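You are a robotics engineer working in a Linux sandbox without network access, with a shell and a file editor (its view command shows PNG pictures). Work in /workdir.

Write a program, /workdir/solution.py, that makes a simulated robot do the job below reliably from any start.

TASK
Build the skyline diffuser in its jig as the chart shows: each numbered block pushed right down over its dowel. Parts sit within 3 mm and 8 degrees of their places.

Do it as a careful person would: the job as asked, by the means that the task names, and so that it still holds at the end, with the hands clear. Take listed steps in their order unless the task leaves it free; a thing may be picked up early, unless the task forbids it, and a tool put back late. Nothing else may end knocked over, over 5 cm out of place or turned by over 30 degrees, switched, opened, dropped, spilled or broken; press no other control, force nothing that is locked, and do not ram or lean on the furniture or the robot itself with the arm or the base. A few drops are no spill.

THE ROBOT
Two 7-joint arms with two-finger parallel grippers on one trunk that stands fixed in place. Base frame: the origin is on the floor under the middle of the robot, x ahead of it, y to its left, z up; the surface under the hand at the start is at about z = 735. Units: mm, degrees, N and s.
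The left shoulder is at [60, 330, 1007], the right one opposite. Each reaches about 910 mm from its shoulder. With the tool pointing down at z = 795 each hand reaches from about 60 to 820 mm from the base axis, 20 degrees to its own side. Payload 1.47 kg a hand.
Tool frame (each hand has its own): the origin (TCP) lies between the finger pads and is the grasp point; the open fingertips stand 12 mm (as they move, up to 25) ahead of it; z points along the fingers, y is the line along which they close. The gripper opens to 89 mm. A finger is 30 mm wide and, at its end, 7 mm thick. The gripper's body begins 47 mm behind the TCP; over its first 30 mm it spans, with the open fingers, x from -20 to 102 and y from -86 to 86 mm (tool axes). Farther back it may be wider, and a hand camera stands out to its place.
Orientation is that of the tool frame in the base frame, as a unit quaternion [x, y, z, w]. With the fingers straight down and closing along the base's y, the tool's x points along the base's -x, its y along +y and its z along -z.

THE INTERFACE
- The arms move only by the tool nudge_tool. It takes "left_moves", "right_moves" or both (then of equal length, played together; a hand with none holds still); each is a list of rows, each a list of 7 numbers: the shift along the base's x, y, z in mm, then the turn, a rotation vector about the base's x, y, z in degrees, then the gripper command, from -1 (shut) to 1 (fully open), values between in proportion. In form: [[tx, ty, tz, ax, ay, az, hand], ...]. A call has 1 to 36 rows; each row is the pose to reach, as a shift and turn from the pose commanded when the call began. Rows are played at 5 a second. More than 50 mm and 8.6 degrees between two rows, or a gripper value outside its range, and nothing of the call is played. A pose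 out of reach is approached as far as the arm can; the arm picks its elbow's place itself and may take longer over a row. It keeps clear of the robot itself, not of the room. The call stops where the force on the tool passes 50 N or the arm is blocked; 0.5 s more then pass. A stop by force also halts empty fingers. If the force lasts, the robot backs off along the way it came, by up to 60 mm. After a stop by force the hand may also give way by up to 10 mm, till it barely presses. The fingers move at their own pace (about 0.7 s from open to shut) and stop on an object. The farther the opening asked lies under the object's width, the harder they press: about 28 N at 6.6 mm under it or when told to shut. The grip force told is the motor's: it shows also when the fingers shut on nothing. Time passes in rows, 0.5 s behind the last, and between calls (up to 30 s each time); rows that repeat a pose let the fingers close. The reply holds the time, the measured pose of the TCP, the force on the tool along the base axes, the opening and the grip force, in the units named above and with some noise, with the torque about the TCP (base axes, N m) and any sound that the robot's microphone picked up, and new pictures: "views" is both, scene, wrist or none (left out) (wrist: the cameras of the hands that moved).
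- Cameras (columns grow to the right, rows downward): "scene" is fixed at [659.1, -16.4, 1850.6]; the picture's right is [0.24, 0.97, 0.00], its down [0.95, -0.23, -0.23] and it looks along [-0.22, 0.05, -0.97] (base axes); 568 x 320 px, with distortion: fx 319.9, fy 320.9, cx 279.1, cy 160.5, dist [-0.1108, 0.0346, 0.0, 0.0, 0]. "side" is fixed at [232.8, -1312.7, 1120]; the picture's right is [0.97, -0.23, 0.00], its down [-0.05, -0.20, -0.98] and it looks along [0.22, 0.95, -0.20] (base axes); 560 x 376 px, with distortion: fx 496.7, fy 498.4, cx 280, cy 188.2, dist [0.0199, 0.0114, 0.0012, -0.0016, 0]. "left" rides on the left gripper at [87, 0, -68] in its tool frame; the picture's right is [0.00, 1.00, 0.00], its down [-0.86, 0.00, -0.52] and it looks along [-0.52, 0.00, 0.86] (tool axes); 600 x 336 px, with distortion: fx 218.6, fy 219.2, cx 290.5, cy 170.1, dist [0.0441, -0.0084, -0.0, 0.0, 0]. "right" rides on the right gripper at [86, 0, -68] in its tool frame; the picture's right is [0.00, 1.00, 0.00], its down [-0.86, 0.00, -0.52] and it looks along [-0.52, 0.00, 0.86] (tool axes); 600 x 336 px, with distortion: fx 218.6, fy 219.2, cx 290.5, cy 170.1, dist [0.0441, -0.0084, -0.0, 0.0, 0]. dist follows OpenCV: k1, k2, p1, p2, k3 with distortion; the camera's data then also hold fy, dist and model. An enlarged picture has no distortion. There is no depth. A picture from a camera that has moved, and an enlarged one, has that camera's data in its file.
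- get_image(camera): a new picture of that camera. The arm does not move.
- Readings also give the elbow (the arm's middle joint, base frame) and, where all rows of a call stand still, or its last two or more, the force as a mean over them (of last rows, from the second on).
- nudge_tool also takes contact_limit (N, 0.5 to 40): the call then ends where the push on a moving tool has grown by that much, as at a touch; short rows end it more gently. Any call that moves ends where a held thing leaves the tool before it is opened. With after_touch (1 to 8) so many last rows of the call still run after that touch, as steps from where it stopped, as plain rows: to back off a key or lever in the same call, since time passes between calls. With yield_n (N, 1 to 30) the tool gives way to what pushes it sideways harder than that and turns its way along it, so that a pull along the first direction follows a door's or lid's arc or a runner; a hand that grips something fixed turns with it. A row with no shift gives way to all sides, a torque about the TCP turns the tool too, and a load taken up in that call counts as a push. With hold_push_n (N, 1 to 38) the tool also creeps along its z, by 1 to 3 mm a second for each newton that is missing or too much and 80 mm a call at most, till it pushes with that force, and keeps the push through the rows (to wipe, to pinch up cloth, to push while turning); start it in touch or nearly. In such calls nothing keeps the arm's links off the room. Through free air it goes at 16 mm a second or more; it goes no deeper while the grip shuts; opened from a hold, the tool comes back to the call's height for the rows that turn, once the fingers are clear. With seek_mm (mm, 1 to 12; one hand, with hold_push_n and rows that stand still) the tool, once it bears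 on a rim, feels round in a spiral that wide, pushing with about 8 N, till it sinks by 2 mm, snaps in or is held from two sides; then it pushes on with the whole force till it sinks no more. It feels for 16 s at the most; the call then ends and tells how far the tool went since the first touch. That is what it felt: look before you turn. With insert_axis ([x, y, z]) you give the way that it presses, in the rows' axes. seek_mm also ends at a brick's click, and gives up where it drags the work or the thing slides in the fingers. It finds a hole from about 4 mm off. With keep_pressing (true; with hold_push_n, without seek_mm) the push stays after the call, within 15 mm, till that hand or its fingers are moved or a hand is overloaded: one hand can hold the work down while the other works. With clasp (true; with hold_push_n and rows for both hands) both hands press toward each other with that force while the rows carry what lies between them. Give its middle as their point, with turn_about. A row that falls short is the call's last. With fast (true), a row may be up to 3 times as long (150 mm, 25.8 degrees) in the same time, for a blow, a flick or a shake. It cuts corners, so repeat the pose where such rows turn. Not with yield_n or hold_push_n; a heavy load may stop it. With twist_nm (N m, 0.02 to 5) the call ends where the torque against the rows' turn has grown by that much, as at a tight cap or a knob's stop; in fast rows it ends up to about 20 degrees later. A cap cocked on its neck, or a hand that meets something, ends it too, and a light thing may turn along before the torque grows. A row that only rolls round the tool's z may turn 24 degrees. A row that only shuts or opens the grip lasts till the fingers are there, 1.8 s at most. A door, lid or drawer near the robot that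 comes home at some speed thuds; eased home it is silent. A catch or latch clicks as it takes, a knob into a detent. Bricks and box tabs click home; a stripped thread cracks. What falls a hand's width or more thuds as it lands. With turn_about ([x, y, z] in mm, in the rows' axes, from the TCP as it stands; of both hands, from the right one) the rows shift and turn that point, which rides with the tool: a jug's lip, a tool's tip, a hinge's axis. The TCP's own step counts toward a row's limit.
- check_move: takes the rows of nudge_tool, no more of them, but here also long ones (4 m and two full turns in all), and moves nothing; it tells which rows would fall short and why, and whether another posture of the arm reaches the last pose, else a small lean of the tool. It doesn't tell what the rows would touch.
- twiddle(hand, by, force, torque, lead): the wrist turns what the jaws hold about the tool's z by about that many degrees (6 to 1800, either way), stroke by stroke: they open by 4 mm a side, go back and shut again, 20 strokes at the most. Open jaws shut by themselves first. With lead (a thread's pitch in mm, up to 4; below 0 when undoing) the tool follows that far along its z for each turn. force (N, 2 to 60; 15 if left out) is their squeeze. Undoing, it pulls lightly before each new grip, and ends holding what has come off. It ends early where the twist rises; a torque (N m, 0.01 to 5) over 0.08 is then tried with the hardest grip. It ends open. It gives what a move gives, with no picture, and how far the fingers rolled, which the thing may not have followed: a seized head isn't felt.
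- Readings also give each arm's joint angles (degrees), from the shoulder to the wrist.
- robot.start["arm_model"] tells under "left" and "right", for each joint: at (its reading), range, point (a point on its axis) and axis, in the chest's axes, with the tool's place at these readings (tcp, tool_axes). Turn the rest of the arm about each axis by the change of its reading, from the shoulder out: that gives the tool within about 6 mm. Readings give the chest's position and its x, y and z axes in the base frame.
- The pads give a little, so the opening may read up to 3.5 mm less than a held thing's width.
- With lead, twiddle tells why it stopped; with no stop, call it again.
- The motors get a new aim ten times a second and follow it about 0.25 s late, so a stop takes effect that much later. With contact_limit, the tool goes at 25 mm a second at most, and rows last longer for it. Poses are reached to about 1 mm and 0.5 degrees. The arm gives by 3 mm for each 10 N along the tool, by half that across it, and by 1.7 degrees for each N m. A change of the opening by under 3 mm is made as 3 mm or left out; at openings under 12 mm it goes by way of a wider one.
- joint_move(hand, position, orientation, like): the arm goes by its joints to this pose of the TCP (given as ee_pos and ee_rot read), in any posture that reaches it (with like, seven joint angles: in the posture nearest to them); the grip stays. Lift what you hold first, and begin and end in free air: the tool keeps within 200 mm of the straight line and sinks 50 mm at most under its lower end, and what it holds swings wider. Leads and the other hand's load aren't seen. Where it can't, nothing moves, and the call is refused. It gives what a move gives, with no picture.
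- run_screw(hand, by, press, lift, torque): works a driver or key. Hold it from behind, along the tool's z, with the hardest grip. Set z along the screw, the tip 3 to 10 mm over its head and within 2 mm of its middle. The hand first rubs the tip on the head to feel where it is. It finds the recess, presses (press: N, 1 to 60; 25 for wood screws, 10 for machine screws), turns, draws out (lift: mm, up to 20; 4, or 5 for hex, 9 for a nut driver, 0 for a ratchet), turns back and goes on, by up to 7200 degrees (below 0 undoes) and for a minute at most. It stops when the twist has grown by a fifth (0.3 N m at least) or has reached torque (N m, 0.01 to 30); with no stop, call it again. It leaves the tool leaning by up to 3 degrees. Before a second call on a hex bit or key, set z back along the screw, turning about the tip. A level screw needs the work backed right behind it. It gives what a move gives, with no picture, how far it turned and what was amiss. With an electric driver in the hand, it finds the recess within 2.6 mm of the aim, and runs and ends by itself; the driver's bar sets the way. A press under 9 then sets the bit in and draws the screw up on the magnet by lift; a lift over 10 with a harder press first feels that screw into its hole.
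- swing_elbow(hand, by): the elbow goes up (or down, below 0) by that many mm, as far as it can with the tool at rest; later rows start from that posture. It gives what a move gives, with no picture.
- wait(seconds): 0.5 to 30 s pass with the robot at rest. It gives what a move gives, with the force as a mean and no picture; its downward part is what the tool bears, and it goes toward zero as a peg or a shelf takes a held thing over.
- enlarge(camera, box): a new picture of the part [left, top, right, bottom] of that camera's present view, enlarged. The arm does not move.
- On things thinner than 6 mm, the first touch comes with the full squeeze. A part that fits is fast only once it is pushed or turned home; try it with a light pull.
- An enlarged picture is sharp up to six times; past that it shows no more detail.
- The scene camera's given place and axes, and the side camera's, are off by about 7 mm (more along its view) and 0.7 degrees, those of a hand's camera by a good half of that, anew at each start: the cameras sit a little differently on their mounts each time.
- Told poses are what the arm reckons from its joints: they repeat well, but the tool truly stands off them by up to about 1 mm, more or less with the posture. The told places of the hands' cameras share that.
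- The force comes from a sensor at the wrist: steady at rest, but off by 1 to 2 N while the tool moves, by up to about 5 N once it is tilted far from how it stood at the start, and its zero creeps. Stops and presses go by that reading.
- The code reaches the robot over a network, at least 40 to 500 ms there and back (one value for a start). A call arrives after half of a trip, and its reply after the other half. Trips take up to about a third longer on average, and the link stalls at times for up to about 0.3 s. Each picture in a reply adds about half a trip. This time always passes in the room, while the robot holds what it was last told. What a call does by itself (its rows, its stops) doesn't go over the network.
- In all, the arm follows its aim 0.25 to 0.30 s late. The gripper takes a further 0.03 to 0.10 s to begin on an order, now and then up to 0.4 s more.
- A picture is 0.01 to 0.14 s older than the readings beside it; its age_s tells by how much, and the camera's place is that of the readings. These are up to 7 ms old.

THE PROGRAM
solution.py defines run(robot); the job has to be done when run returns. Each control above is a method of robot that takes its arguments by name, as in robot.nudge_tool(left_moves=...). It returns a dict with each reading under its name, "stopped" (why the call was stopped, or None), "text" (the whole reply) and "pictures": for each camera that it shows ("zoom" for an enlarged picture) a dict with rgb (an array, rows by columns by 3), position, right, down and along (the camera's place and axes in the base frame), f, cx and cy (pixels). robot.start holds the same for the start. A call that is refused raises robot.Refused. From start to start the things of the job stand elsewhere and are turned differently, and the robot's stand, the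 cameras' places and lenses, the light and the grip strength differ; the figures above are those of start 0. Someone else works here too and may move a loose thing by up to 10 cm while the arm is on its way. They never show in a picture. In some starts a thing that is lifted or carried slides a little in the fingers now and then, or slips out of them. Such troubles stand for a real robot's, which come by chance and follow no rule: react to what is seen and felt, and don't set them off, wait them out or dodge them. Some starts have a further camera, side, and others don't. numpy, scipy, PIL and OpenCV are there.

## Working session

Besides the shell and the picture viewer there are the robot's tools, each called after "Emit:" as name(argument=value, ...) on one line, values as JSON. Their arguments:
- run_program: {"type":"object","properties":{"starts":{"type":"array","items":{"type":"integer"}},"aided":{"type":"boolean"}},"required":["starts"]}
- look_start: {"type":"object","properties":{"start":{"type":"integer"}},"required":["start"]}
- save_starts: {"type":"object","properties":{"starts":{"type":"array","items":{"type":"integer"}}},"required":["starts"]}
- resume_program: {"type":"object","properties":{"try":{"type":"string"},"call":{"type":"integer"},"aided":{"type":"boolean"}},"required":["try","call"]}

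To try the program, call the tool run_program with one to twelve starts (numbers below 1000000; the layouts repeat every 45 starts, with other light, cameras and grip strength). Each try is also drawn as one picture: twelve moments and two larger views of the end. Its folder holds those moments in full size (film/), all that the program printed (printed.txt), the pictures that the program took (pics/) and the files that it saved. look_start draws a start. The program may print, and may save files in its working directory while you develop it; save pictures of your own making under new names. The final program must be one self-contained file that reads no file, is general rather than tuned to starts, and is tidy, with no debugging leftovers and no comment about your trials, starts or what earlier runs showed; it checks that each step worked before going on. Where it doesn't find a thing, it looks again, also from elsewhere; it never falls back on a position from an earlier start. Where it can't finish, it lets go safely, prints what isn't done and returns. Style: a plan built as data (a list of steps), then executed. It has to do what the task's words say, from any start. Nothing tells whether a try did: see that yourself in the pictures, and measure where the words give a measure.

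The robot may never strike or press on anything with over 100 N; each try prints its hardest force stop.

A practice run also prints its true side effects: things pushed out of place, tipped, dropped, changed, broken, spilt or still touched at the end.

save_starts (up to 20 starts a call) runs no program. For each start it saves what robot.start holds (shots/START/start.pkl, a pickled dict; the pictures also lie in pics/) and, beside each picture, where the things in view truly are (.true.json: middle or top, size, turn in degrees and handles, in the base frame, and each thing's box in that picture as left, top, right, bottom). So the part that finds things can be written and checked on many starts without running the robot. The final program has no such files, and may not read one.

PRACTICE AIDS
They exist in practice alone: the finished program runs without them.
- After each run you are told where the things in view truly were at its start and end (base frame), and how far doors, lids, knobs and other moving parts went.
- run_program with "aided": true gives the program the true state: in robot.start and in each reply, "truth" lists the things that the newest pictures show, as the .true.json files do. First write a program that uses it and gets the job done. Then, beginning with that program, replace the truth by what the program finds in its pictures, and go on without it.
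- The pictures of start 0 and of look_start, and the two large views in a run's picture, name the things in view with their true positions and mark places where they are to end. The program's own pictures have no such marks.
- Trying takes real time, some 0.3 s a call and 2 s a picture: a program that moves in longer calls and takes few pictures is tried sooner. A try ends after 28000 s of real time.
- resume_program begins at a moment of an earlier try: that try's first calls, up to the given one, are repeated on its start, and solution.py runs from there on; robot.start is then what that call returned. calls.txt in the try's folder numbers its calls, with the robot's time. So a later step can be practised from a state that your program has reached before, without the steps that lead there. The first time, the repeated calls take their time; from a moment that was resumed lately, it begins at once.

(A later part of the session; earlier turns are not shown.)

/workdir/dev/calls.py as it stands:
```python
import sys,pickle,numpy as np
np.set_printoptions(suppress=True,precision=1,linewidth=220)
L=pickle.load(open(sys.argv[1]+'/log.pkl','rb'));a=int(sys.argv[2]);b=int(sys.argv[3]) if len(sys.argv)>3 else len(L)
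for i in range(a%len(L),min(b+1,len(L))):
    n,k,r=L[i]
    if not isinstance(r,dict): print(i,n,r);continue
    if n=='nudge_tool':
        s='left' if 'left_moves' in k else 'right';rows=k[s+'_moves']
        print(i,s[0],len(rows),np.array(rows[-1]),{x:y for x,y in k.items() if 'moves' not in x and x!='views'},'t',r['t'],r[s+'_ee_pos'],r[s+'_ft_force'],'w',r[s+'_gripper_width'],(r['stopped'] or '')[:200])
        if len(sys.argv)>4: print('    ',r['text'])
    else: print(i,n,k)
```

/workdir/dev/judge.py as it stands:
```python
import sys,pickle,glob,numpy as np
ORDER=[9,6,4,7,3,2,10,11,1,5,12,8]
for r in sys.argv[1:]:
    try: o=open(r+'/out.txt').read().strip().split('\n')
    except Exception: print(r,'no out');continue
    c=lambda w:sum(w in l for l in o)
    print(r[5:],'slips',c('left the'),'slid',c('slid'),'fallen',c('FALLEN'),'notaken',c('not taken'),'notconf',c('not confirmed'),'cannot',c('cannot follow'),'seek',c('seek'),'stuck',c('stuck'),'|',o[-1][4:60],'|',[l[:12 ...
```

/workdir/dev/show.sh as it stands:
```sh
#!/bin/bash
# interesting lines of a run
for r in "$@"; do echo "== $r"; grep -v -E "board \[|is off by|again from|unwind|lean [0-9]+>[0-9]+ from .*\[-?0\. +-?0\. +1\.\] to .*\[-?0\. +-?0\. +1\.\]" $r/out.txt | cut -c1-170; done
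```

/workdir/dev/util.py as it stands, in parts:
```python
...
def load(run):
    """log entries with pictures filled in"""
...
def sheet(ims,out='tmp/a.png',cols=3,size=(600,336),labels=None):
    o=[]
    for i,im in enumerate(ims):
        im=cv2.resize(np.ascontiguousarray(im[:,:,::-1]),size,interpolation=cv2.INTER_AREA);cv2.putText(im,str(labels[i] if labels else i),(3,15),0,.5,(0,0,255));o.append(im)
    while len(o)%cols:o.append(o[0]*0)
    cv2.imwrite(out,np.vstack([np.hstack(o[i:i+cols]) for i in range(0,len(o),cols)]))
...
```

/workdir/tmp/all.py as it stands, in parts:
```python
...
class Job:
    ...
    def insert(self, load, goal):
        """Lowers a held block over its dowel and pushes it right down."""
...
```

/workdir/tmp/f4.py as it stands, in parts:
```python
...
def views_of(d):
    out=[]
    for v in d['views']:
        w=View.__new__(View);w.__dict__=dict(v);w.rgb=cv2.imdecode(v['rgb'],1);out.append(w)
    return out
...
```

```bash
cd /workdir && python3 dev/judge.py runs/022_* && dev/show.sh runs/022_start101
```

```text
022_start100 slips 0 slid 2 fallen 3 notaken 0 notconf 2 cannot 0 seek 1 stuck 0 | cpu 54 s, calls 574, test drops 4 | []
022_start101 slips 2 slid 0 fallen 5 notaken 0 notconf 0 cannot 0 seek 0 stuck 0 | cpu 73 s, calls 418, test drops 0 | ['304 Could not seat block 3: no way was found to bring block 3 to its dowel', '361 Could not seat block 3: no way was found to bring block 3 to its dowel', '417 Could not seat block 3: no way was found to bring block 3 to its dowel']
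022_start102 slips 1 slid 2 fallen 3 notaken 0 notconf 2 cannot 1 seek 2 stuck 0 | cpu 56 s, calls 646, test drops 5 | []
022_start103 slips 0 slid 2 fallen 4 notaken 1 notconf 2 cannot 1 seek 0 stuck 0 | cpu 54 s, calls 658, test drops 5 | []
022_start104 slips 1 slid 2 fallen 17 notaken 1 notconf 1 cannot 0 seek 0 stuck 0 |  cpu 147 s, calls 1301, test drops 1 | []
022_start105 slips 0 slid 1 fallen 4 notaken 0 notconf 1 cannot 0 seek 0 stuck 0 | cpu 48 s, calls 624, test drops 5 | []
022_start106 slips 2 slid 2 fallen 4 notaken 0 notconf 0 cannot 0 seek 0 stuck 0 | cpu 45 s, calls 618, test drops 5 | []
022_start107 slips 1 slid 4 fallen 4 notaken 0 notconf 1 cannot 0 seek 0 stuck 0 | cpu 51 s, calls 642, test drops 5 | []
022_start108 slips 0 slid 2 fallen 5 notaken 0 notconf 0 cannot 0 seek 0 stuck 0 | cpu 59 s, calls 690, test drops 5 | []
022_start109 slips 2 slid 5 fallen 4 notaken 0 notconf 0 cannot 0 seek 2 stuck 0 | cpu 63 s, calls 671, test drops 5 | []
022_start110 slips 0 slid 1 fallen 5 notaken 0 notconf 1 cannot 0 seek 2 stuck 0 | cpu 71 s, calls 693, test drops 5 | []
022_start111 slips 2 slid 1 fallen 7 notaken 1 notconf 2 cannot 9 seek 0 stuck 0 | cpu 78 s, calls 927, test drops 5 | []
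== runs/022_start101
100 Block 3: stopped in row 11 (right hand): the held thing left the tool; the commanded pose is now the measured one
127 Block 3: stopped in row 18 (right hand): the held thing left the tool; the commanded pose is now the measured one
161 FALLEN [3]
182   fit 3 [629.4 -38.8 769. ] [-0.83  0.53  0.14] up [-0.14  0.98  0.14] shares 0.64 0.01 0.09
182   truth 3 [631.0, -35.0, 778.0] yaw 68.0 tilt 84 ERR [-1.6 -3.8 -9. ] lean 82
182 DRAG 3 right cost 27 lean 0>0 from [629. -39. 769.] [-0.8  0.5  0.1] to [483. -44. 761.] [-0.8  0.5  0.1]
185   touch [0.5 0.2 8.8]
185   dragged to [146.8   5.6  17. ]
220 FALLEN [3]
241   fit 3 [639.4 -43.4 772.9] [-0.82  0.43  0.37] up [0.21 0.9  0.37] shares 0.55 0.01 0.13
241   truth 3 [640.0, -42.0, 776.0] yaw 71.0 tilt 63 ERR [-0.6 -1.4 -3.1] lean 68
241 DRAG 3 right cost 33 lean 20>20 from [639. -43. 773.] [-0.8  0.4  0.4] to [ 664. -198.  767.] [-0.8  0.4  0.4]
246   touch [0.8 0.7 0.6]
248   dragged to [-17.3 109.8 -15.3]
282 FALLEN [3]
304   fit 3 [636.3 -45.6 774.6] [-0.75  0.42  0.51] up [ 0.84 -0.18  0.51] shares 0.56 0.01 0.15
304   truth 3 [636.0, -44.0, 777.0] yaw 69.0 tilt 55 ERR [ 0.3 -1.6 -2.4] lean 59
304   NO MOVE at clearance 5.0
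304   NO MOVE at clearance 2.0
304   NO MOVE at clearance 0.0
304 Could not seat block 3: no way was found to bring block 3 to its dowel
339 FALLEN [3]
361   fit 3 [636.4 -45.6 774.4] [-0.76  0.44  0.49] up [-0.18 -0.85  0.49] shares 0.56 0.01 0.14
361   truth 3 [636.0, -44.0, 777.0] yaw 69.0 tilt 55 ERR [ 0.4 -1.6 -2.6] lean 61
361   NO MOVE at clearance 5.0
361   NO MOVE at clearance 2.0
361   NO MOVE at clearance 0.0
361 Could not seat block 3: no way was found to bring block 3 to its dowel
395 FALLEN [3]
417   fit 3 [636.5 -45.9 774.4] [-0.76  0.44  0.48] up [0.19 0.86 0.48] shares 0.56 0.01 0.14
417   truth 3 [636.0, -44.0, 777.0] yaw 69.0 tilt 55 ERR [ 0.5 -1.9 -2.6] lean 62
417   NO MOVE at clearance 5.0
417   NO MOVE at clearance 2.0
417   NO MOVE at clearance 0.0
417 Could not seat block 3: no way was found to bring block 3 to its dowel
418 Not done: seat block 3, seat block 4, seat block 5, seat block 6, seat block 7, seat block 8, seat block 9, seat block 10, seat block 11, seat block 12, check all blo
418 cpu 73 s, calls 418, test drops 0
```

```bash
cd /workdir && dev/show.sh runs/022_start104 | head -150
```

```text
== runs/022_start104
 64   not taken 1 False 58.0
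 66   not confirmed 1
105 Block 2: stopped in row 11 (right hand): the held thing left the tool; the commanded pose is now the measured one
140 FALLEN [2]
159   fit 2 [ 648.2 -109.4  771.1] [ 0.59  0.81 -0.02] up [-0.96 -0.28 -0.02] shares 0.75 0.00 0.01
159   truth 2 [647.0, -111.0, 772.0] yaw -35.0 tilt 90 ERR [ 1.2  1.6 -0.9] lean 91
159 move 2 left cost 46 lean 35>60 from [ 648. -109.  771.] [ 0.6  0.8 -0. ] to [ 475. -117.  755.] [0. 0. 1.]
165   as known 0.53 0.00
170   slid [-1.1  0.7  0.5] 0.8
223   slid [-1.7 -0.   2.7] 1.8
321 Block 10: TEST DROP at [776.6, -29.5, 984.8]
355 FALLEN [10]
376   fit 10 [778.  -77.  754.3] [-0.33 -0.95 -0.01] up [-0.04 -1.   -0.01] shares 0.73 0.00 -0.06
376   truth 10 [777.0, -78.0, 755.0] yaw -111.0 tilt 90 ERR [1. 1. 0.] lean 90
376   NO MOVE at clearance 5.0
376   NO MOVE at clearance 2.0
376 DRAG 10 right cost 53 lean 20>20 from [778. -77. 755.] [-0.3 -0.9  0. ] to [ 699. -311.  755.] [-0.3 -0.9  0. ]
380   touch [0.2 0.2 0.1]
383   dragged to [ 55.9 163.5 -14.2]
418 FALLEN [10]
440   fit 10 [778.7 -79.  754.4] [-0.33 -0.94 -0.  ] up [-1.    0.09 -0.  ] shares 0.73 0.00 -0.04
440   truth 10 [778.0, -81.0, 755.0] yaw -107.0 tilt 90 ERR [ 0.7  2.  -0.6] lean 90
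440   NO MOVE at clearance 5.0
440   NO MOVE at clearance 2.0
440 DRAG 10 right cost 152 lean 20>20 from [779. -79. 754.] [-0.3 -0.9 -0. ] to [ 699. -311.  757.] [-0.3 -0.9 -0. ]
444   touch [-0.3 -0.3  0.9]
450   dragged to [ 31.8  93.  -25.1]
484 FALLEN [10]
506   fit 10 [779.  -79.2 754.4] [-0.33 -0.94 -0.  ] up [ 0.09  1.   -0.  ] shares 0.73 0.00 -0.05
506   truth 10 [778.0, -81.0, 755.0] yaw -110.0 tilt 90 ERR [ 1.   1.8 -0.6] lean 90
506   NO MOVE at clearance 5.0
506   NO MOVE at clearance 2.0
506 DRAG 10 right cost 252 lean 20>20 from [779. -79. 754.] [-0.3 -0.9 -0. ] to [ 699. -311.  757.] [-0.3 -0.9 -0. ]
510   touch [ 1.3 -0.1  0.8]
512   dragged to [ 64.6 186.2 -20. ]
547 FALLEN [10]
568   fit 10 [779.  -79.5 754.2] [-0.33 -0.94 -0.01] up [ 1.   -0.03 -0.01] shares 0.73 0.00 -0.06
568   truth 10 [778.0, -81.0, 755.0] yaw -109.0 tilt 90 ERR [1.  1.5 0. ] lean 90
568   NO MOVE at clearance 5.0
568   NO MOVE at clearance 2.0
568 DRAG 10 right cost 352 lean 20>20 from [779. -79. 755.] [-0.3 -0.9  0. ] to [ 699. -311.  755.] [-0.3 -0.9  0. ]
572   touch [ 0.1 -0.1 -0. ]
574   dragged to [ 64.5 185.5 -18.7]
608 FALLEN [10]
630   fit 10 [779.3 -79.  754.4] [-0.33 -0.94 -0.01] up [-1.    0.03 -0.01] shares 0.74 0.00 -0.06
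630   truth 10 [779.0, -81.0, 755.0] yaw -109.0 tilt 90 ERR [0.3 2.  0. ] lean 90
630   NO MOVE at clearance 5.0
630   NO MOVE at clearance 2.0
630 DRAG 10 right cost 452 lean 20>20 from [779. -79. 755.] [-0.3 -0.9  0. ] to [ 699. -311.  755.] [-0.3 -0.9  0. ]
634   touch [ 0.7  0.4 -0. ]
636   dragged to [ 63.8 185.6 -19. ]
671 FALLEN [10]
692   fit 10 [779.7 -79.5 754.2] [-0.33 -0.94 -0.01] up [ 1.   -0.03 -0.01] shares 0.74 0.00 -0.06
692   truth 10 [779.0, -81.0, 755.0] yaw -109.0 tilt 90 ERR [0.7 1.5 0. ] lean 90
692   NO MOVE at clearance 5.0
692   NO MOVE at clearance 2.0
692 DRAG 10 right cost 545 lean 20>20 from [780. -79. 755.] [-0.3 -0.9  0. ] to [ 699. -272.  755.] [-0.3 -0.9  0. ]
696   touch [ 0.3 -0.3  0.2]
698   dragged to [ 62.5 149.6 -18.9]
732 FALLEN [10]
754   fit 10 [779.6 -79.1 754.2] [-0.33 -0.94 -0.01] up [ 0.02  1.   -0.01] shares 0.73 0.00 -0.06
754   truth 10 [779.0, -81.0, 755.0] yaw -110.0 tilt 90 ERR [0.6 1.9 0. ] lean 90
754   NO MOVE at clearance 5.0
754   NO MOVE at clearance 2.0
754 DRAG 10 right cost 645 lean 20>20 from [780. -79. 755.] [-0.3 -0.9  0. ] to [ 699. -272.  755.] [-0.3 -0.9  0. ]
758   touch [0.8 0.6 0.2]
760   dragged to [ 63.3 150.  -18.8]
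795 FALLEN [10]
816   fit 10 [779.8 -79.5 754.3] [-0.34 -0.94 -0.01] up [ 0.03  1.   -0.01] shares 0.74 0.00 -0.07
816   truth 10 [779.0, -81.0, 755.0] yaw -110.0 tilt 90 ERR [0.8 1.5 0. ] lean 90
816   NO MOVE at clearance 5.0
816   NO MOVE at clearance 2.0
816 DRAG 10 right cost 745 lean 20>20 from [780. -80. 755.] [-0.3 -0.9  0. ] to [ 699. -272.  755.] [-0.3 -0.9  0. ]
820   touch [0.1 0.5 0.3]
822   dragged to [ 62.7 148.6 -19.7]
858 FALLEN [10]
881   fit 10 [780.3 -79.5 754.4] [-0.35 -0.94 -0.  ] up [ 0.1  1.  -0. ] shares 0.74 0.00 -0.05
881   truth 10 [779.0, -81.0, 755.0] yaw -110.0 tilt 90 ERR [ 1.3  1.5 -0.6] lean 90
881   NO MOVE at clearance 5.0
881   NO MOVE at clearance 2.0
881 DRAG 10 right cost 852 lean 20>20 from [780. -80. 754.] [-0.3 -0.9 -0. ] to [ 699. -311.  757.] [-0.3 -0.9 -0. ]
885   touch [-0.1 -0.4  0.9]
887   dragged to [ 65.1 185.5 -20.9]
923 FALLEN [10]
944   fit 10 [780.4 -80.1 754.3] [-0.34 -0.94  0.  ] up [-1.    0.09  0.  ] shares 0.74 0.00 -0.05
944   truth 10 [779.0, -81.0, 755.0] yaw -110.0 tilt 90 ERR [ 1.4  0.9 -0.7] lean 90
944   NO MOVE at clearance 5.0
944   NO MOVE at clearance 2.0
944 DRAG 10 right cost 952 lean 20>20 from [780. -80. 754.] [-0.3 -0.9  0. ] to [ 699. -311.  757.] [-0.3 -0.9  0. ]
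948   touch [0.1 0.6 1. ]
950   dragged to [ 65.6 185.6 -19.8]
985 FALLEN [10]
1007   fit 10 [780.4 -79.4 753.9] [-0.34 -0.94 -0.  ] up [-1.    0.02 -0.  ] shares 0.74 0.00 -0.06
1007   truth 10 [780.0, -81.0, 755.0] yaw -111.0 tilt 90 ERR [0.4 1.6 0. ] lean 90
1007   NO MOVE at clearance 5.0
1007   NO MOVE at clearance 2.0
1007 DRAG 10 right cost 1045 lean 20>20 from [780. -79. 755.] [-0.3 -0.9  0. ] to [ 699. -272.  755.] [-0.3 -0.9  0. ]
1012   touch [ 0.5 -0.4  0.2]
1014   dragged to [ 64.  149.  -19.4]
1049 FALLEN [10]
1071   fit 10 [780.7 -80.2 754.3] [-0.35 -0.94 -0.  ] up [ 0.09  1.   -0.  ] shares 0.74 0.00 -0.05
1071   truth 10 [780.0, -81.0, 755.0] yaw -111.0 tilt 90 ERR [ 0.7  0.8 -0.7] lean 90
1071   NO MOVE at clearance 5.0
1071   NO MOVE at clearance 2.0
1071 DRAG 10 right cost 1152 lean 20>20 from [781. -80. 754.] [-0.4 -0.9 -0. ] to [ 699. -311.  757.] [-0.4 -0.9 -0. ]
1075   touch [-0.3 -0.2  0.8]
1077   dragged to [ 65.4 185.1 -20.7]
1112 FALLEN [10]
1134   fit 10 [781.  -79.9 754.3] [-0.36 -0.93  0.  ] up [-0.09 -1.    0.  ] shares 0.74 0.00 -0.05
1134   truth 10 [780.0, -81.0, 755.0] yaw -112.0 tilt 90 ERR [ 1.   1.1 -0.7] lean 90
1134   NO MOVE at clearance 5.0
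1134   NO MOVE at clearance 2.0
1134 DRAG 10 right cost 1252 lean 20>20 from [781. -80. 754.] [-0.4 -0.9  0. ] to [ 699. -311.  757.] [-0.4 -0.9  0. ]
1138   touch [0.5 0.4 1. ]
1140   dragged to [ 65.6 185.6 -20.1]
1175 FALLEN [10]
1196   fit 10 [781.4 -80.3 754.5] [-0.36 -0.93  0.  ] up [-0.1 -1.   0. ] shares 0.74 0.00 -0.05
1196   truth 10 [780.0, -82.0, 755.0] yaw -112.0 tilt 90 ERR [ 1.4  1.7 -0.5] lean 90
1196   NO MOVE at clearance 5.0
1196   NO MOVE at clearance 2.0
1196 DRAG 10 right cost 1352 lean 20>20 from [781. -80. 755.] [-0.4 -0.9  0. ] to [ 699. -311.  758.] [-0.4 -0.9  0. ]
1200   touch [-0.4 -0.1  0.3]
1202   dragged to [ 65.9 185.1 -20.5]
1236 FALLEN [10]
1258   fit 10 [781.5 -80.  754.6] [-0.35 -0.94  0.  ] up [-0.1 -1.   0. ] shares 0.74 0.00 -0.05
1258   truth 10 [780.0, -82.0, 755.0] yaw -111.0 tilt 90 ERR [ 1.5  2.  -0.4] lean 90
1258   NO MOVE at clearance 5.0
1258   NO MOVE at clearance 2.0
1258 DRAG 10 right cost 1452 lean 20>20 from [781. -80. 755.] [-0.4 -0.9  0. ] to [ 699. -311.  758.] [-0.4 -0.9  0. ]
1262   touch [ 0.2 -0.5  0.2]
1264   dragged to [ 66.2 186.3 -20.9]
1299 FALLEN [10]
1301   truth 10 [780.0, -82.0, 755.0] yaw -111.0 tilt 90 ERR None 
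Traceback (most recent call last):
  File "solution.py", line 1735, in run
    try: _run(L)
         ~~~~^^^
  File "solution.py", line 1670, in run
    step(*arguments)
    ~~~~^^^^^^^^^^^^
  File "solution.py", line 1620, in seat
    self.find_blocks()
    ~~~~~~~~~~~~~~~~^^
  File "solution.py", line 1385, in find_blocks
    self.find_fallen(views)
    ~~~~~~~~~~~~~~~~^^^^^^^
  File "solution.py", line 1726, in _find_fallen
    try: _ff(self,views)
         ~~~^^^^^^^^^^^^
```

```bash
cd /workdir && cat dev/util.py dev/replan.py dev/plot.py tmp/f4.py; ls runs/022_start101 runs/022_start101/film; python3 dev/calls.py runs/022_start101 90 130 | cut -c1-220
```

```text
import sys,glob,pickle,json,os,numpy as np,cv2
def load(run):
    """log entries with pictures filled in"""
    L=pickle.load(open(run+'/log.pkl','rb'))
    files=[f for f in sorted(glob.glob(run+'/pics/*.png')) if not os.path.basename(f).startswith('000_')]
    files.sort(key=lambda f:int(os.path.basename(f).split('_')[0]))
    i=0
    for name,kw,r in L[1:]:
        if isinstance(r,dict):
            for k,p in r['pictures'].items():
                p['file']=files[i];i+=1
    assert i==len(files),(i,len(files))
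    return L
def pic(p):
    return dict(p,rgb=cv2.imread(p['file'])[:,:,::-1].copy()) if p.get('rgb') is None else p
def sheet(ims,out='tmp/a.png',cols=3,size=(600,336),labels=None):
    o=[]
    for i,im in enumerate(ims):
        im=cv2.resize(np.ascontiguousarray(im[:,:,::-1]),size,interpolation=cv2.INTER_AREA);cv2.putText(im,str(labels[i] if labels else i),(3,15),0,.5,(0,0,255));o.append(im)
    while len(o)%cols:o.append(o[0]*0)
    cv2.imwrite(out,np.vstack([np.hstack(o[i:i+cols]) for i in range(0,len(o),cols)]))
def src(*names):
    g={'__name__':'sol'}
    exec(compile(''.join(open(f).read() for f in sorted(glob.glob('/workdir/src/*.py'))),'/workdir/tmp/all.py','exec'),g)
    open('/workdir/tmp/all.py','w').write(''.join(open(f).read() for f in sorted(glob.glob('/workdir/src/*.py'))))
    del g["__name__"]
    return g
if __name__=='__main__':
    L=load(sys.argv[1]);P=[(i,p) for i,(n,k,r) in enumerate(L) if i and isinstance(r,dict) for p in r['pictures'].values()]
    a=int(sys.argv[2]) if len(sys.argv)>2 else 0;b=int(sys.argv[3]) if len(sys.argv)>3 else 999
    P=[x for x in P if a<=x[0]<=b]
    sheet([pic(p)['rgb'] for i,p in P],cols=4,size=(450,252),labels=[i for i,p in P])
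"""planner on a saved room: replan.py fallen.pkl ..."""
import sys;sys.path.insert(0,'dev')
from offline import *
_start=pickle.load(open('shots/0/start.pkl','rb'))
def room_of(f):
    d=pickle.load(open(f,'rb'));r=R();r.start=_start
    arms=[Arm(r,h) for h in HANDS]
    for a in arms: a.joints=np.zeros(7)
    old=d['room'];chart=old['chart']@inverse(box((-150, 275), (-170, 175), (-10, 0)))
    room=Room(old['board'],chart);room.blocks=dict(d['after']);room.seated=set(old['seated']);room.spots=old['spots']
    n=min(set(NUMBERS)-room.seated);seat=room.board@frame(DOWELS[ORDER.index(n)]+UP*height_of(n)/2)
    return room,arms,n,seat
def solve(room,arms,n,seat):
    out=[];t0=time.time()
    for k in range(7):
        for room.clearance in CLEARANCES:
            m=next_move(room,arms,n,seat)
            if m: break
            out.append('tight')
        if not m: out.append('FAIL');break
        out.append(f'{"DRAG" if m.dragged else ""}{m.number}{m.arm.side[0]}/{m.cost:.0f}>{m.goal[:2,3].round()}{m.goal[:3,2].round(1)}')
        room=room.changed({m.number:m.goal})
        if m.number==n and length(m.goal[:3,3]-seat[:3,3])<1: break
    return out,time.time()-t0
if __name__=='__main__':
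    for f in sys.argv[1:]:
        room,arms,n,seat=room_of(f)
        if room.missing: print(f,'missing',room.missing);continue
        out,t=solve(room,arms,n,seat);print(f[5:],n,f'{t:.0f}s',*out,flush=True)
"""top view of saved rooms"""
import sys;sys.path.insert(0,'dev')
from replan import *
def plot(room,n,extra=()):
    im=np.full((420,700,3),235,np.uint8)
    def px(P): o=apply(inverse(room.board),P);return np.int32(np.column_stack([330-o[:,1]*.75,230-o[:,0]*.75]))
    for b in room.fixed[1:]: cv2.polylines(im,[cv2.convexHull(px(apply(b,CUBE)))],True,(150,150,150))
    for k,p in sorted(room.blocks.items(),key=lambda kp:kp[0]==n):
        h=cv2.convexHull(px(apply(p@block_box(k),CUBE)));cv2.fillConvexPoly(im,h,(255,120,120) if k==n else (200,170,120));cv2.polylines(im,[h],True,(0,0,0))
        cv2.putText(im,str(k),tuple(px(apply(p,[UP*height_of(k)*.3]))[0]+(-6,4)),0,.4,(0,0,0))
    for s in room.spots: cv2.circle(im,tuple(px(s[None])[0]),1,(0,120,0))
    p=room.blocks[n];cv2.putText(im,f'bx {room.board[0,3]:.0f} z {p[2,3]:.0f} up {p[2,:3].round(2)}',(5,410),0,.5,(0,0,0))
    return im
if __name__=='__main__':
    ims=[]
    for f in sys.argv[1:]:
        if f.isdigit():
            from randplan import case
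            s,room,arms,n,seat,pitch=case(int(f))
        else: room,arms,n,seat=room_of(f)
        ims.append(plot(room,n))
    sheet(ims,cols=min(3,len(ims)),size=(630,378),labels=sys.argv[1:])
import sys;sys.path.insert(0,'dev')
from offline import *
def views_of(d):
    out=[]
    for v in d['views']:
        w=View.__new__(View);w.__dict__=dict(v);w.rgb=cv2.imdecode(v['rgb'],1);out.append(w)
    return out
if __name__=='__main__':
    d=pickle.load(open(sorted(glob.glob('runs/020_start24/fallen*.pkl'))[-3],'rb'));V=views_of(d);B=d['room']['board']
    ims=[]
    for v in [V[2],V[3],V[7],V[8]]+V[d['n']:d['n']+2]:
        im=cv2.resize(v.rgb,None,fx=1.5,fy=1.5)
        def line(a,b,c):
            p=v.project(apply(B,np.linspace(a,b,20)))*1.5+.25;cv2.polylines(im,[p.round().astype(np.int32)],False,c,1)
        line((180,30,-12),(180,450,-12),(255,0,0));line((372,30,-12),(372,450,-12),(255,0,0))
        for y in (30,450): line((372,y,-12),(207,y,253),(0,255,0))
        line((207,30,253),(207,450,253),(0,255,0))
        for y in (125,355): line((185,y,-10),(250,y,183),(0,0,255));line((185,y,-10),(372,y,-10),(0,0,255))
        ims.append(im)
    sheet(ims,cols=2,size=(900,498))
runs/022_start101:
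calls.txt
fallen182.pkl
fallen241.pkl
fallen304.pkl
fallen361.pkl
fallen417.pkl
film
film.png
log.pkl
out.txt
pics
printed.txt
solution.py

runs/022_start101/film:
00_0s.png
01_26s.png
02_64s.png
03_89s.png
04_113s.png
05_163s.png
06_207s.png
07_288s.png
08_359s.png
09_452s.png
10_633s.png
11_698s.png
90 check_move {'right_moves': [[31.897582026552186, -4.968145531323444, -22.35726558990814, 0.05177119215082175, -1.6661305657871353, 3.559273975361343, 0.303370786516854], [63.79516405310437, -9.936291062646887, -44.714
91 r 10 [ 287.1  -44.7 -201.2    4.2  -14.6   31.9    0.3] {} t 157.6 [617.2, -474.6, 878.3] [0.9, 1.1, 0.2] w 58.0 
92 enlarge {'camera': 'right', 'box': [0, 0, 600, 336]}
93 enlarge {'camera': 'right', 'box': [241, 162, 325, 245]}
94 r 3 [ -2.1   4.4 -24.9   0.1   0.   -0.1   0.3] {} t 159.6 [615.3, -470.0, 853.9] [0.4, 1.1, -0.1] w 58.0 
95 r 13 [ -0.1  -0.1 -55.    0.1   0.    0.    0.3] {'contact_limit': 8} t 163.0 [615.4, -470.1, 799.0] [1.0, 1.0, -0.1] w 58.0 
96 enlarge {'camera': 'right', 'box': [230, 172, 347, 289]}
97 r 2 [ 0.  0.  0.  0. -0.  0. -1.] {} t 164.9 [615.0, -470.4, 799.3] [0.7, 1.0, 0.2] w 40.0 
98 enlarge {'camera': 'right', 'box': [230, 172, 347, 289]}
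99 r 23 [ 49.8 508.6  66.9   0.1  -0.   58.6  -1. ] {} t 168.2 [632.2, -299.7, 865.9] [0.2, 0.6, -0.5] w 0.0 stopped in row 11 (right hand): the held thing left the tool; the commanded pose is now the measured one
100 r 5 [ 0.   0.  99.1 -0.  -0.  -0.  -1. ] {} t 170.0 [631.2, -299.9, 964.7] [0.4, 0.9, -0.4] w 0.0 
101 check_move {'right_moves': [[-11.96288913588694, 0.17523147836624275, 10.235923624676843, 0.10234461119053168, -0.11105386084813806, -6.459871681160279, 0.303370786516854], [-23.925778271773993, 0.35046295673242867, 
102 r 9 [-95.7   1.4  81.9   0.4  -1.2 -51.7   0.3] {} t 172.7 [536.3, -298.7, 1046.9] [1.1, 0.3, -0.4] w 58.0 
103 enlarge {'camera': 'right', 'box': [0, 0, 600, 336]}
104 check_move {'right_moves': [[37.51476651846781, 0.030138887019745653, -0.0009458251938667672, -0.0022967464347618477, -0.0028215602966137785, 0.008279365510087412, 0.303370786516854], [75.02953303693562, 0.0602777740
105 r 5 [150.1   0.1  -0.   -0.   -0.    0.    0.3] {} t 175.1 [686.6, -298.7, 1046.0] [0.9, 0.4, 0.0] w 58.0 
106 enlarge {'camera': 'right', 'box': [0, 0, 600, 336]}
107 r 11 [-356.5 -131.6   33.4   -0.    16.    -0.     0.3] {} t 178.7 [329.7, -429.9, 1080.2] [1.0, 0.1, -0.6] w 58.0 
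108 check_move {'left_moves': [[29.51347846390462, -24.1410498895807, -4.763020156206039, -1.0066865649556284e-15, -2.295435980905229, 1.4055491633316318e-16, 0.303370786516854], [59.026956927809294, -48.2820997791614, -
109 l 8 [ 206.6 -169.   -33.3   -0.   -16.1    0.     0.3] {} t 181.2 [536.7, 260.9, 1046.8] [0.1, -0.2, 0.3] w 58.0 
110 enlarge {'camera': 'left', 'box': [0, 0, 600, 336]}
111 check_move {'left_moves': [[37.47707619354992, 0.038448807970155485, 0.019414417991811206, -0.012888002969779057, -0.01938470961920814, 0.014270089247740373, 0.303370786516854], [74.95415238709995, 0.0768976159402541
112 l 5 [149.9   0.2   0.1  -0.1  -0.1   0.1   0.3] {} t 183.6 [686.6, 261.4, 1046.4] [0.1, -0.2, 0.0] w 58.0 
113 enlarge {'camera': 'left', 'box': [0, 0, 600, 336]}
114 l 11 [-356.5  168.6   33.1   -0.    16.    -0.1    0.3] {} t 187.4 [329.2, 429.8, 1080.1] [0.2, -0.3, 0.4] w 58.0 
115 check_move {'right_moves': [[29.505623482370993, 6.645487551772533, -20.121539030917347, 0.05794731630138585, -1.4992537105838135, 4.426596031818237, 0.303370786516854], [59.011246964741986, 13.290975103545009, -40.2
116 r 11 [ 295.1   66.5 -201.2    5.8  -14.2   44.     0.3] {} t 191.4 [625.0, -363.4, 880.3] [0.5, 0.8, -0.6] w 58.0 
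117 r 2 [ 0.1 -0.1 -1.5 -0.   0.1  0.2  0.3] {} t 193.3 [625.0, -363.7, 877.9] [0.4, 0.8, -0.4] w 58.0 
118 enlarge {'camera': 'right', 'box': [0, 0, 600, 336]}
119 enlarge {'camera': 'right', 'box': [246, 161, 329, 244]}
120 r 3 [ -0.    1.9 -24.7  -0.    0.   -0.1   0.3] {} t 195.6 [625.1, -361.3, 852.4] [0.6, 0.8, 0.2] w 58.0 
121 r 2 [-0.1 -0.4  1.4 -0.1  0.2 -0.3  0.3] {} t 196.7 [624.8, -362.3, 854.8] [0.6, 1.0, 0.1] w 58.0 
122 r 13 [  0.1   0.2 -55.3  -0.1  -0.1   0.    0.3] {'contact_limit': 8} t 200.1 [625.0, -361.5, 798.8] [0.1, 0.9, -0.1] w 58.0 
123 enlarge {'camera': 'right', 'box': [230, 172, 347, 289]}
124 r 2 [ 0.  0.  0. -0. -0.  0. -1.] {} t 202.2 [625.3, -361.9, 799.1] [0.9, 1.1, -0.2] w 40.0 
125 enlarge {'camera': 'right', 'box': [230, 172, 347, 289]}
126 r 19 [ 39.8 399.6  66.9  -0.3   0.1  46.3  -1. ] {} t 207.1 [663.3, 17.0, 865.6] [-0.2, 0.6, 0.3] w 0.0 stopped in row 18 (right hand): the held thing left the tool; the commanded pose is now the measured one
127 r 5 [ 0.   0.  99.4  0.  -0.   0.  -1. ] {} t 208.8 [663.4, 16.1, 964.6] [-0.3, 1.2, 0.2] w 0.0 
128 check_move {'right_moves': [[-10.566926090591323, -26.274845681089186, 6.8239490831178955, 0.13766653531816414, -0.02480252846424751, -7.349613354597102, 0.303370786516854], [-21.133852181182647, -52.54969136217837, 
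129 r 13 [-126.8 -315.3   81.9    1.2   -1.4  -88.2    0.3] {} t 212.4 [536.2, -298.4, 1046.5] [1.2, 0.3, -0.1] w 57.6 
130 enlarge {'camera': 'right', 'box': [0, 0, 600, 336]}
```

```bash
cd /workdir && python3 - <<'E'
import sys;sys.path.insert(0,'dev');sys.path.insert(0,'tmp')
from f4 import *
ims=[]
for f in ('runs/022_start101/fallen182.pkl','runs/022_start101/fallen304.pkl','runs/022_start104/fallen376.pkl'):
    d=pickle.load(open(f,'rb'));V=views_of(d);ims+=[v.rgb for v in V[d['n']:][:4]]
sheet(ims,cols=4,size=(450,380))
E
python3 dev/calls.py runs/022_start104 376 386 | cut -c1-220;python3 dev/calls.py runs/022_start101 182 187 | cut -c1-220
```

```text
376 l 17 [-479.   371.8  112.     2.6   14.8   19.8    0.3] {} t 607.0 [329.8, 430.4, 1080.1] [-0.8, 0.1, 0.6] w 58.4 
377 check_move {'right_moves': [[29.114779807711557, 20.313292058749198, -13.078492155364529, -0.01344211109915197, -0.3291852634677321, -0.8966971766792257, -1.0], [58.22955961542311, 40.62658411749834, -26.156984310729
378 r 16 [ 436.7  304.7 -196.2   -0.7   -4.9  -13.4   -1. ] {} t 611.3 [766.9, -125.4, 883.5] [0.3, -0.4, 0.6] w 0.0 
379 r 25 [  0.1  -0.1 -90.    0.   -0.1  -0.1  -1. ] {'contact_limit': 4} t 616.7 [767.3, -125.4, 803.7] [0.2, -0.4, 0.6] w 0.0 stopped in row 24 (right hand): the force on the tool changed by as much as was asked; the c
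380 r 5 [ -8.1 -23.6   0.    0.2  -0.2  -0.3  -1. ] {'hold_push_n': 5, 'insert_axis': [0, 0, -1]} t 618.5 [758.8, -149.4, 800.4] [0.6, -0.2, 1.6] w 0.0 
381 r 5 [ -7.4 -23.1   0.   -0.1  -0.    0.2  -1. ] {'hold_push_n': 5, 'insert_axis': [0, 0, -1]} t 620.2 [751.2, -172.6, 796.1] [0.6, -0.4, 0.4] w 0.0 
382 r 5 [ -7.7 -23.3   0.   -0.1  -0.    0.1  -1. ] {'hold_push_n': 5, 'insert_axis': [0, 0, -1]} t 622.0 [744.2, -196.5, 789.9] [0.6, -0.6, 0.9] w 0.0 
383 r 9 [ -0.1  -0.6 150.    0.    0.   -0.   -1. ] {} t 624.5 [743.8, -196.0, 939.7] [0.3, -0.3, 0.4] w 0.0 
384 check_move {'right_moves': [[0.0, 0.0, 12.0, 1.4510448857428858e-15, 9.555277735932878e-16, -7.902749361669429e-16, 0.303370786516854], [0.0, 0.0, 12.0, -3.954951295224074e-16, -1.6987101388641006e-15, 4.863734198936
385 r 10 [-207.5 -150.5  107.6   -1.4  -10.8   13.7    0.3] {} t 627.5 [536.4, -346.5, 1047.3] [0.5, -0.1, 0.3] w 58.4 
386 enlarge {'camera': 'right', 'box': [0, 0, 600, 336]}
182 check_move {'right_moves': [[1.6098755299830145, 1.5674919888938632, -4.480310250591515, -0.762414632509608, 1.7094791352095349, -5.551662335459846, -1.0], [3.219751059966029, 3.1349839777877193, -8.960620501183143, 
183 r 17 [ 25.8  25.1 -71.7  10.   31.5 -86.6  -1. ] {} t 292.6 [618.2, -34.5, 896.2] [-0.1, 0.2, -0.5] w 0.0 
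184 r 26 [ -0.1  -0.  -90.1   0.1  -0.   -0.1  -1. ] {'contact_limit': 4} t 297.5 [618.3, -34.4, 824.6] [0.1, -0.1, 0.0] w 0.0 stopped in row 21 (right hand): the force on the tool changed by as much as was asked; the co
185 r 9 [  0.7   0.4 150.   -0.    0.   -0.   -1. ] {} t 300.0 [618.4, -34.2, 975.2] [0.1, 0.5, -0.2] w 0.0 
186 check_move {'right_moves': [[-6.331569677764037, -20.323779678509247, 5.546828752570718, -2.0503307077448794, -1.2073719846932527, 4.792709550697388, 0.303370786516854], [-12.663139355528074, -40.64755935701849, 11.0
187 r 14 [ -82.3 -264.2   72.1  -16.6  -27.9   60.7    0.3] {} t 303.8 [536.5, -297.8, 1046.6] [1.0, 0.6, -0.4] w 58.0 
```

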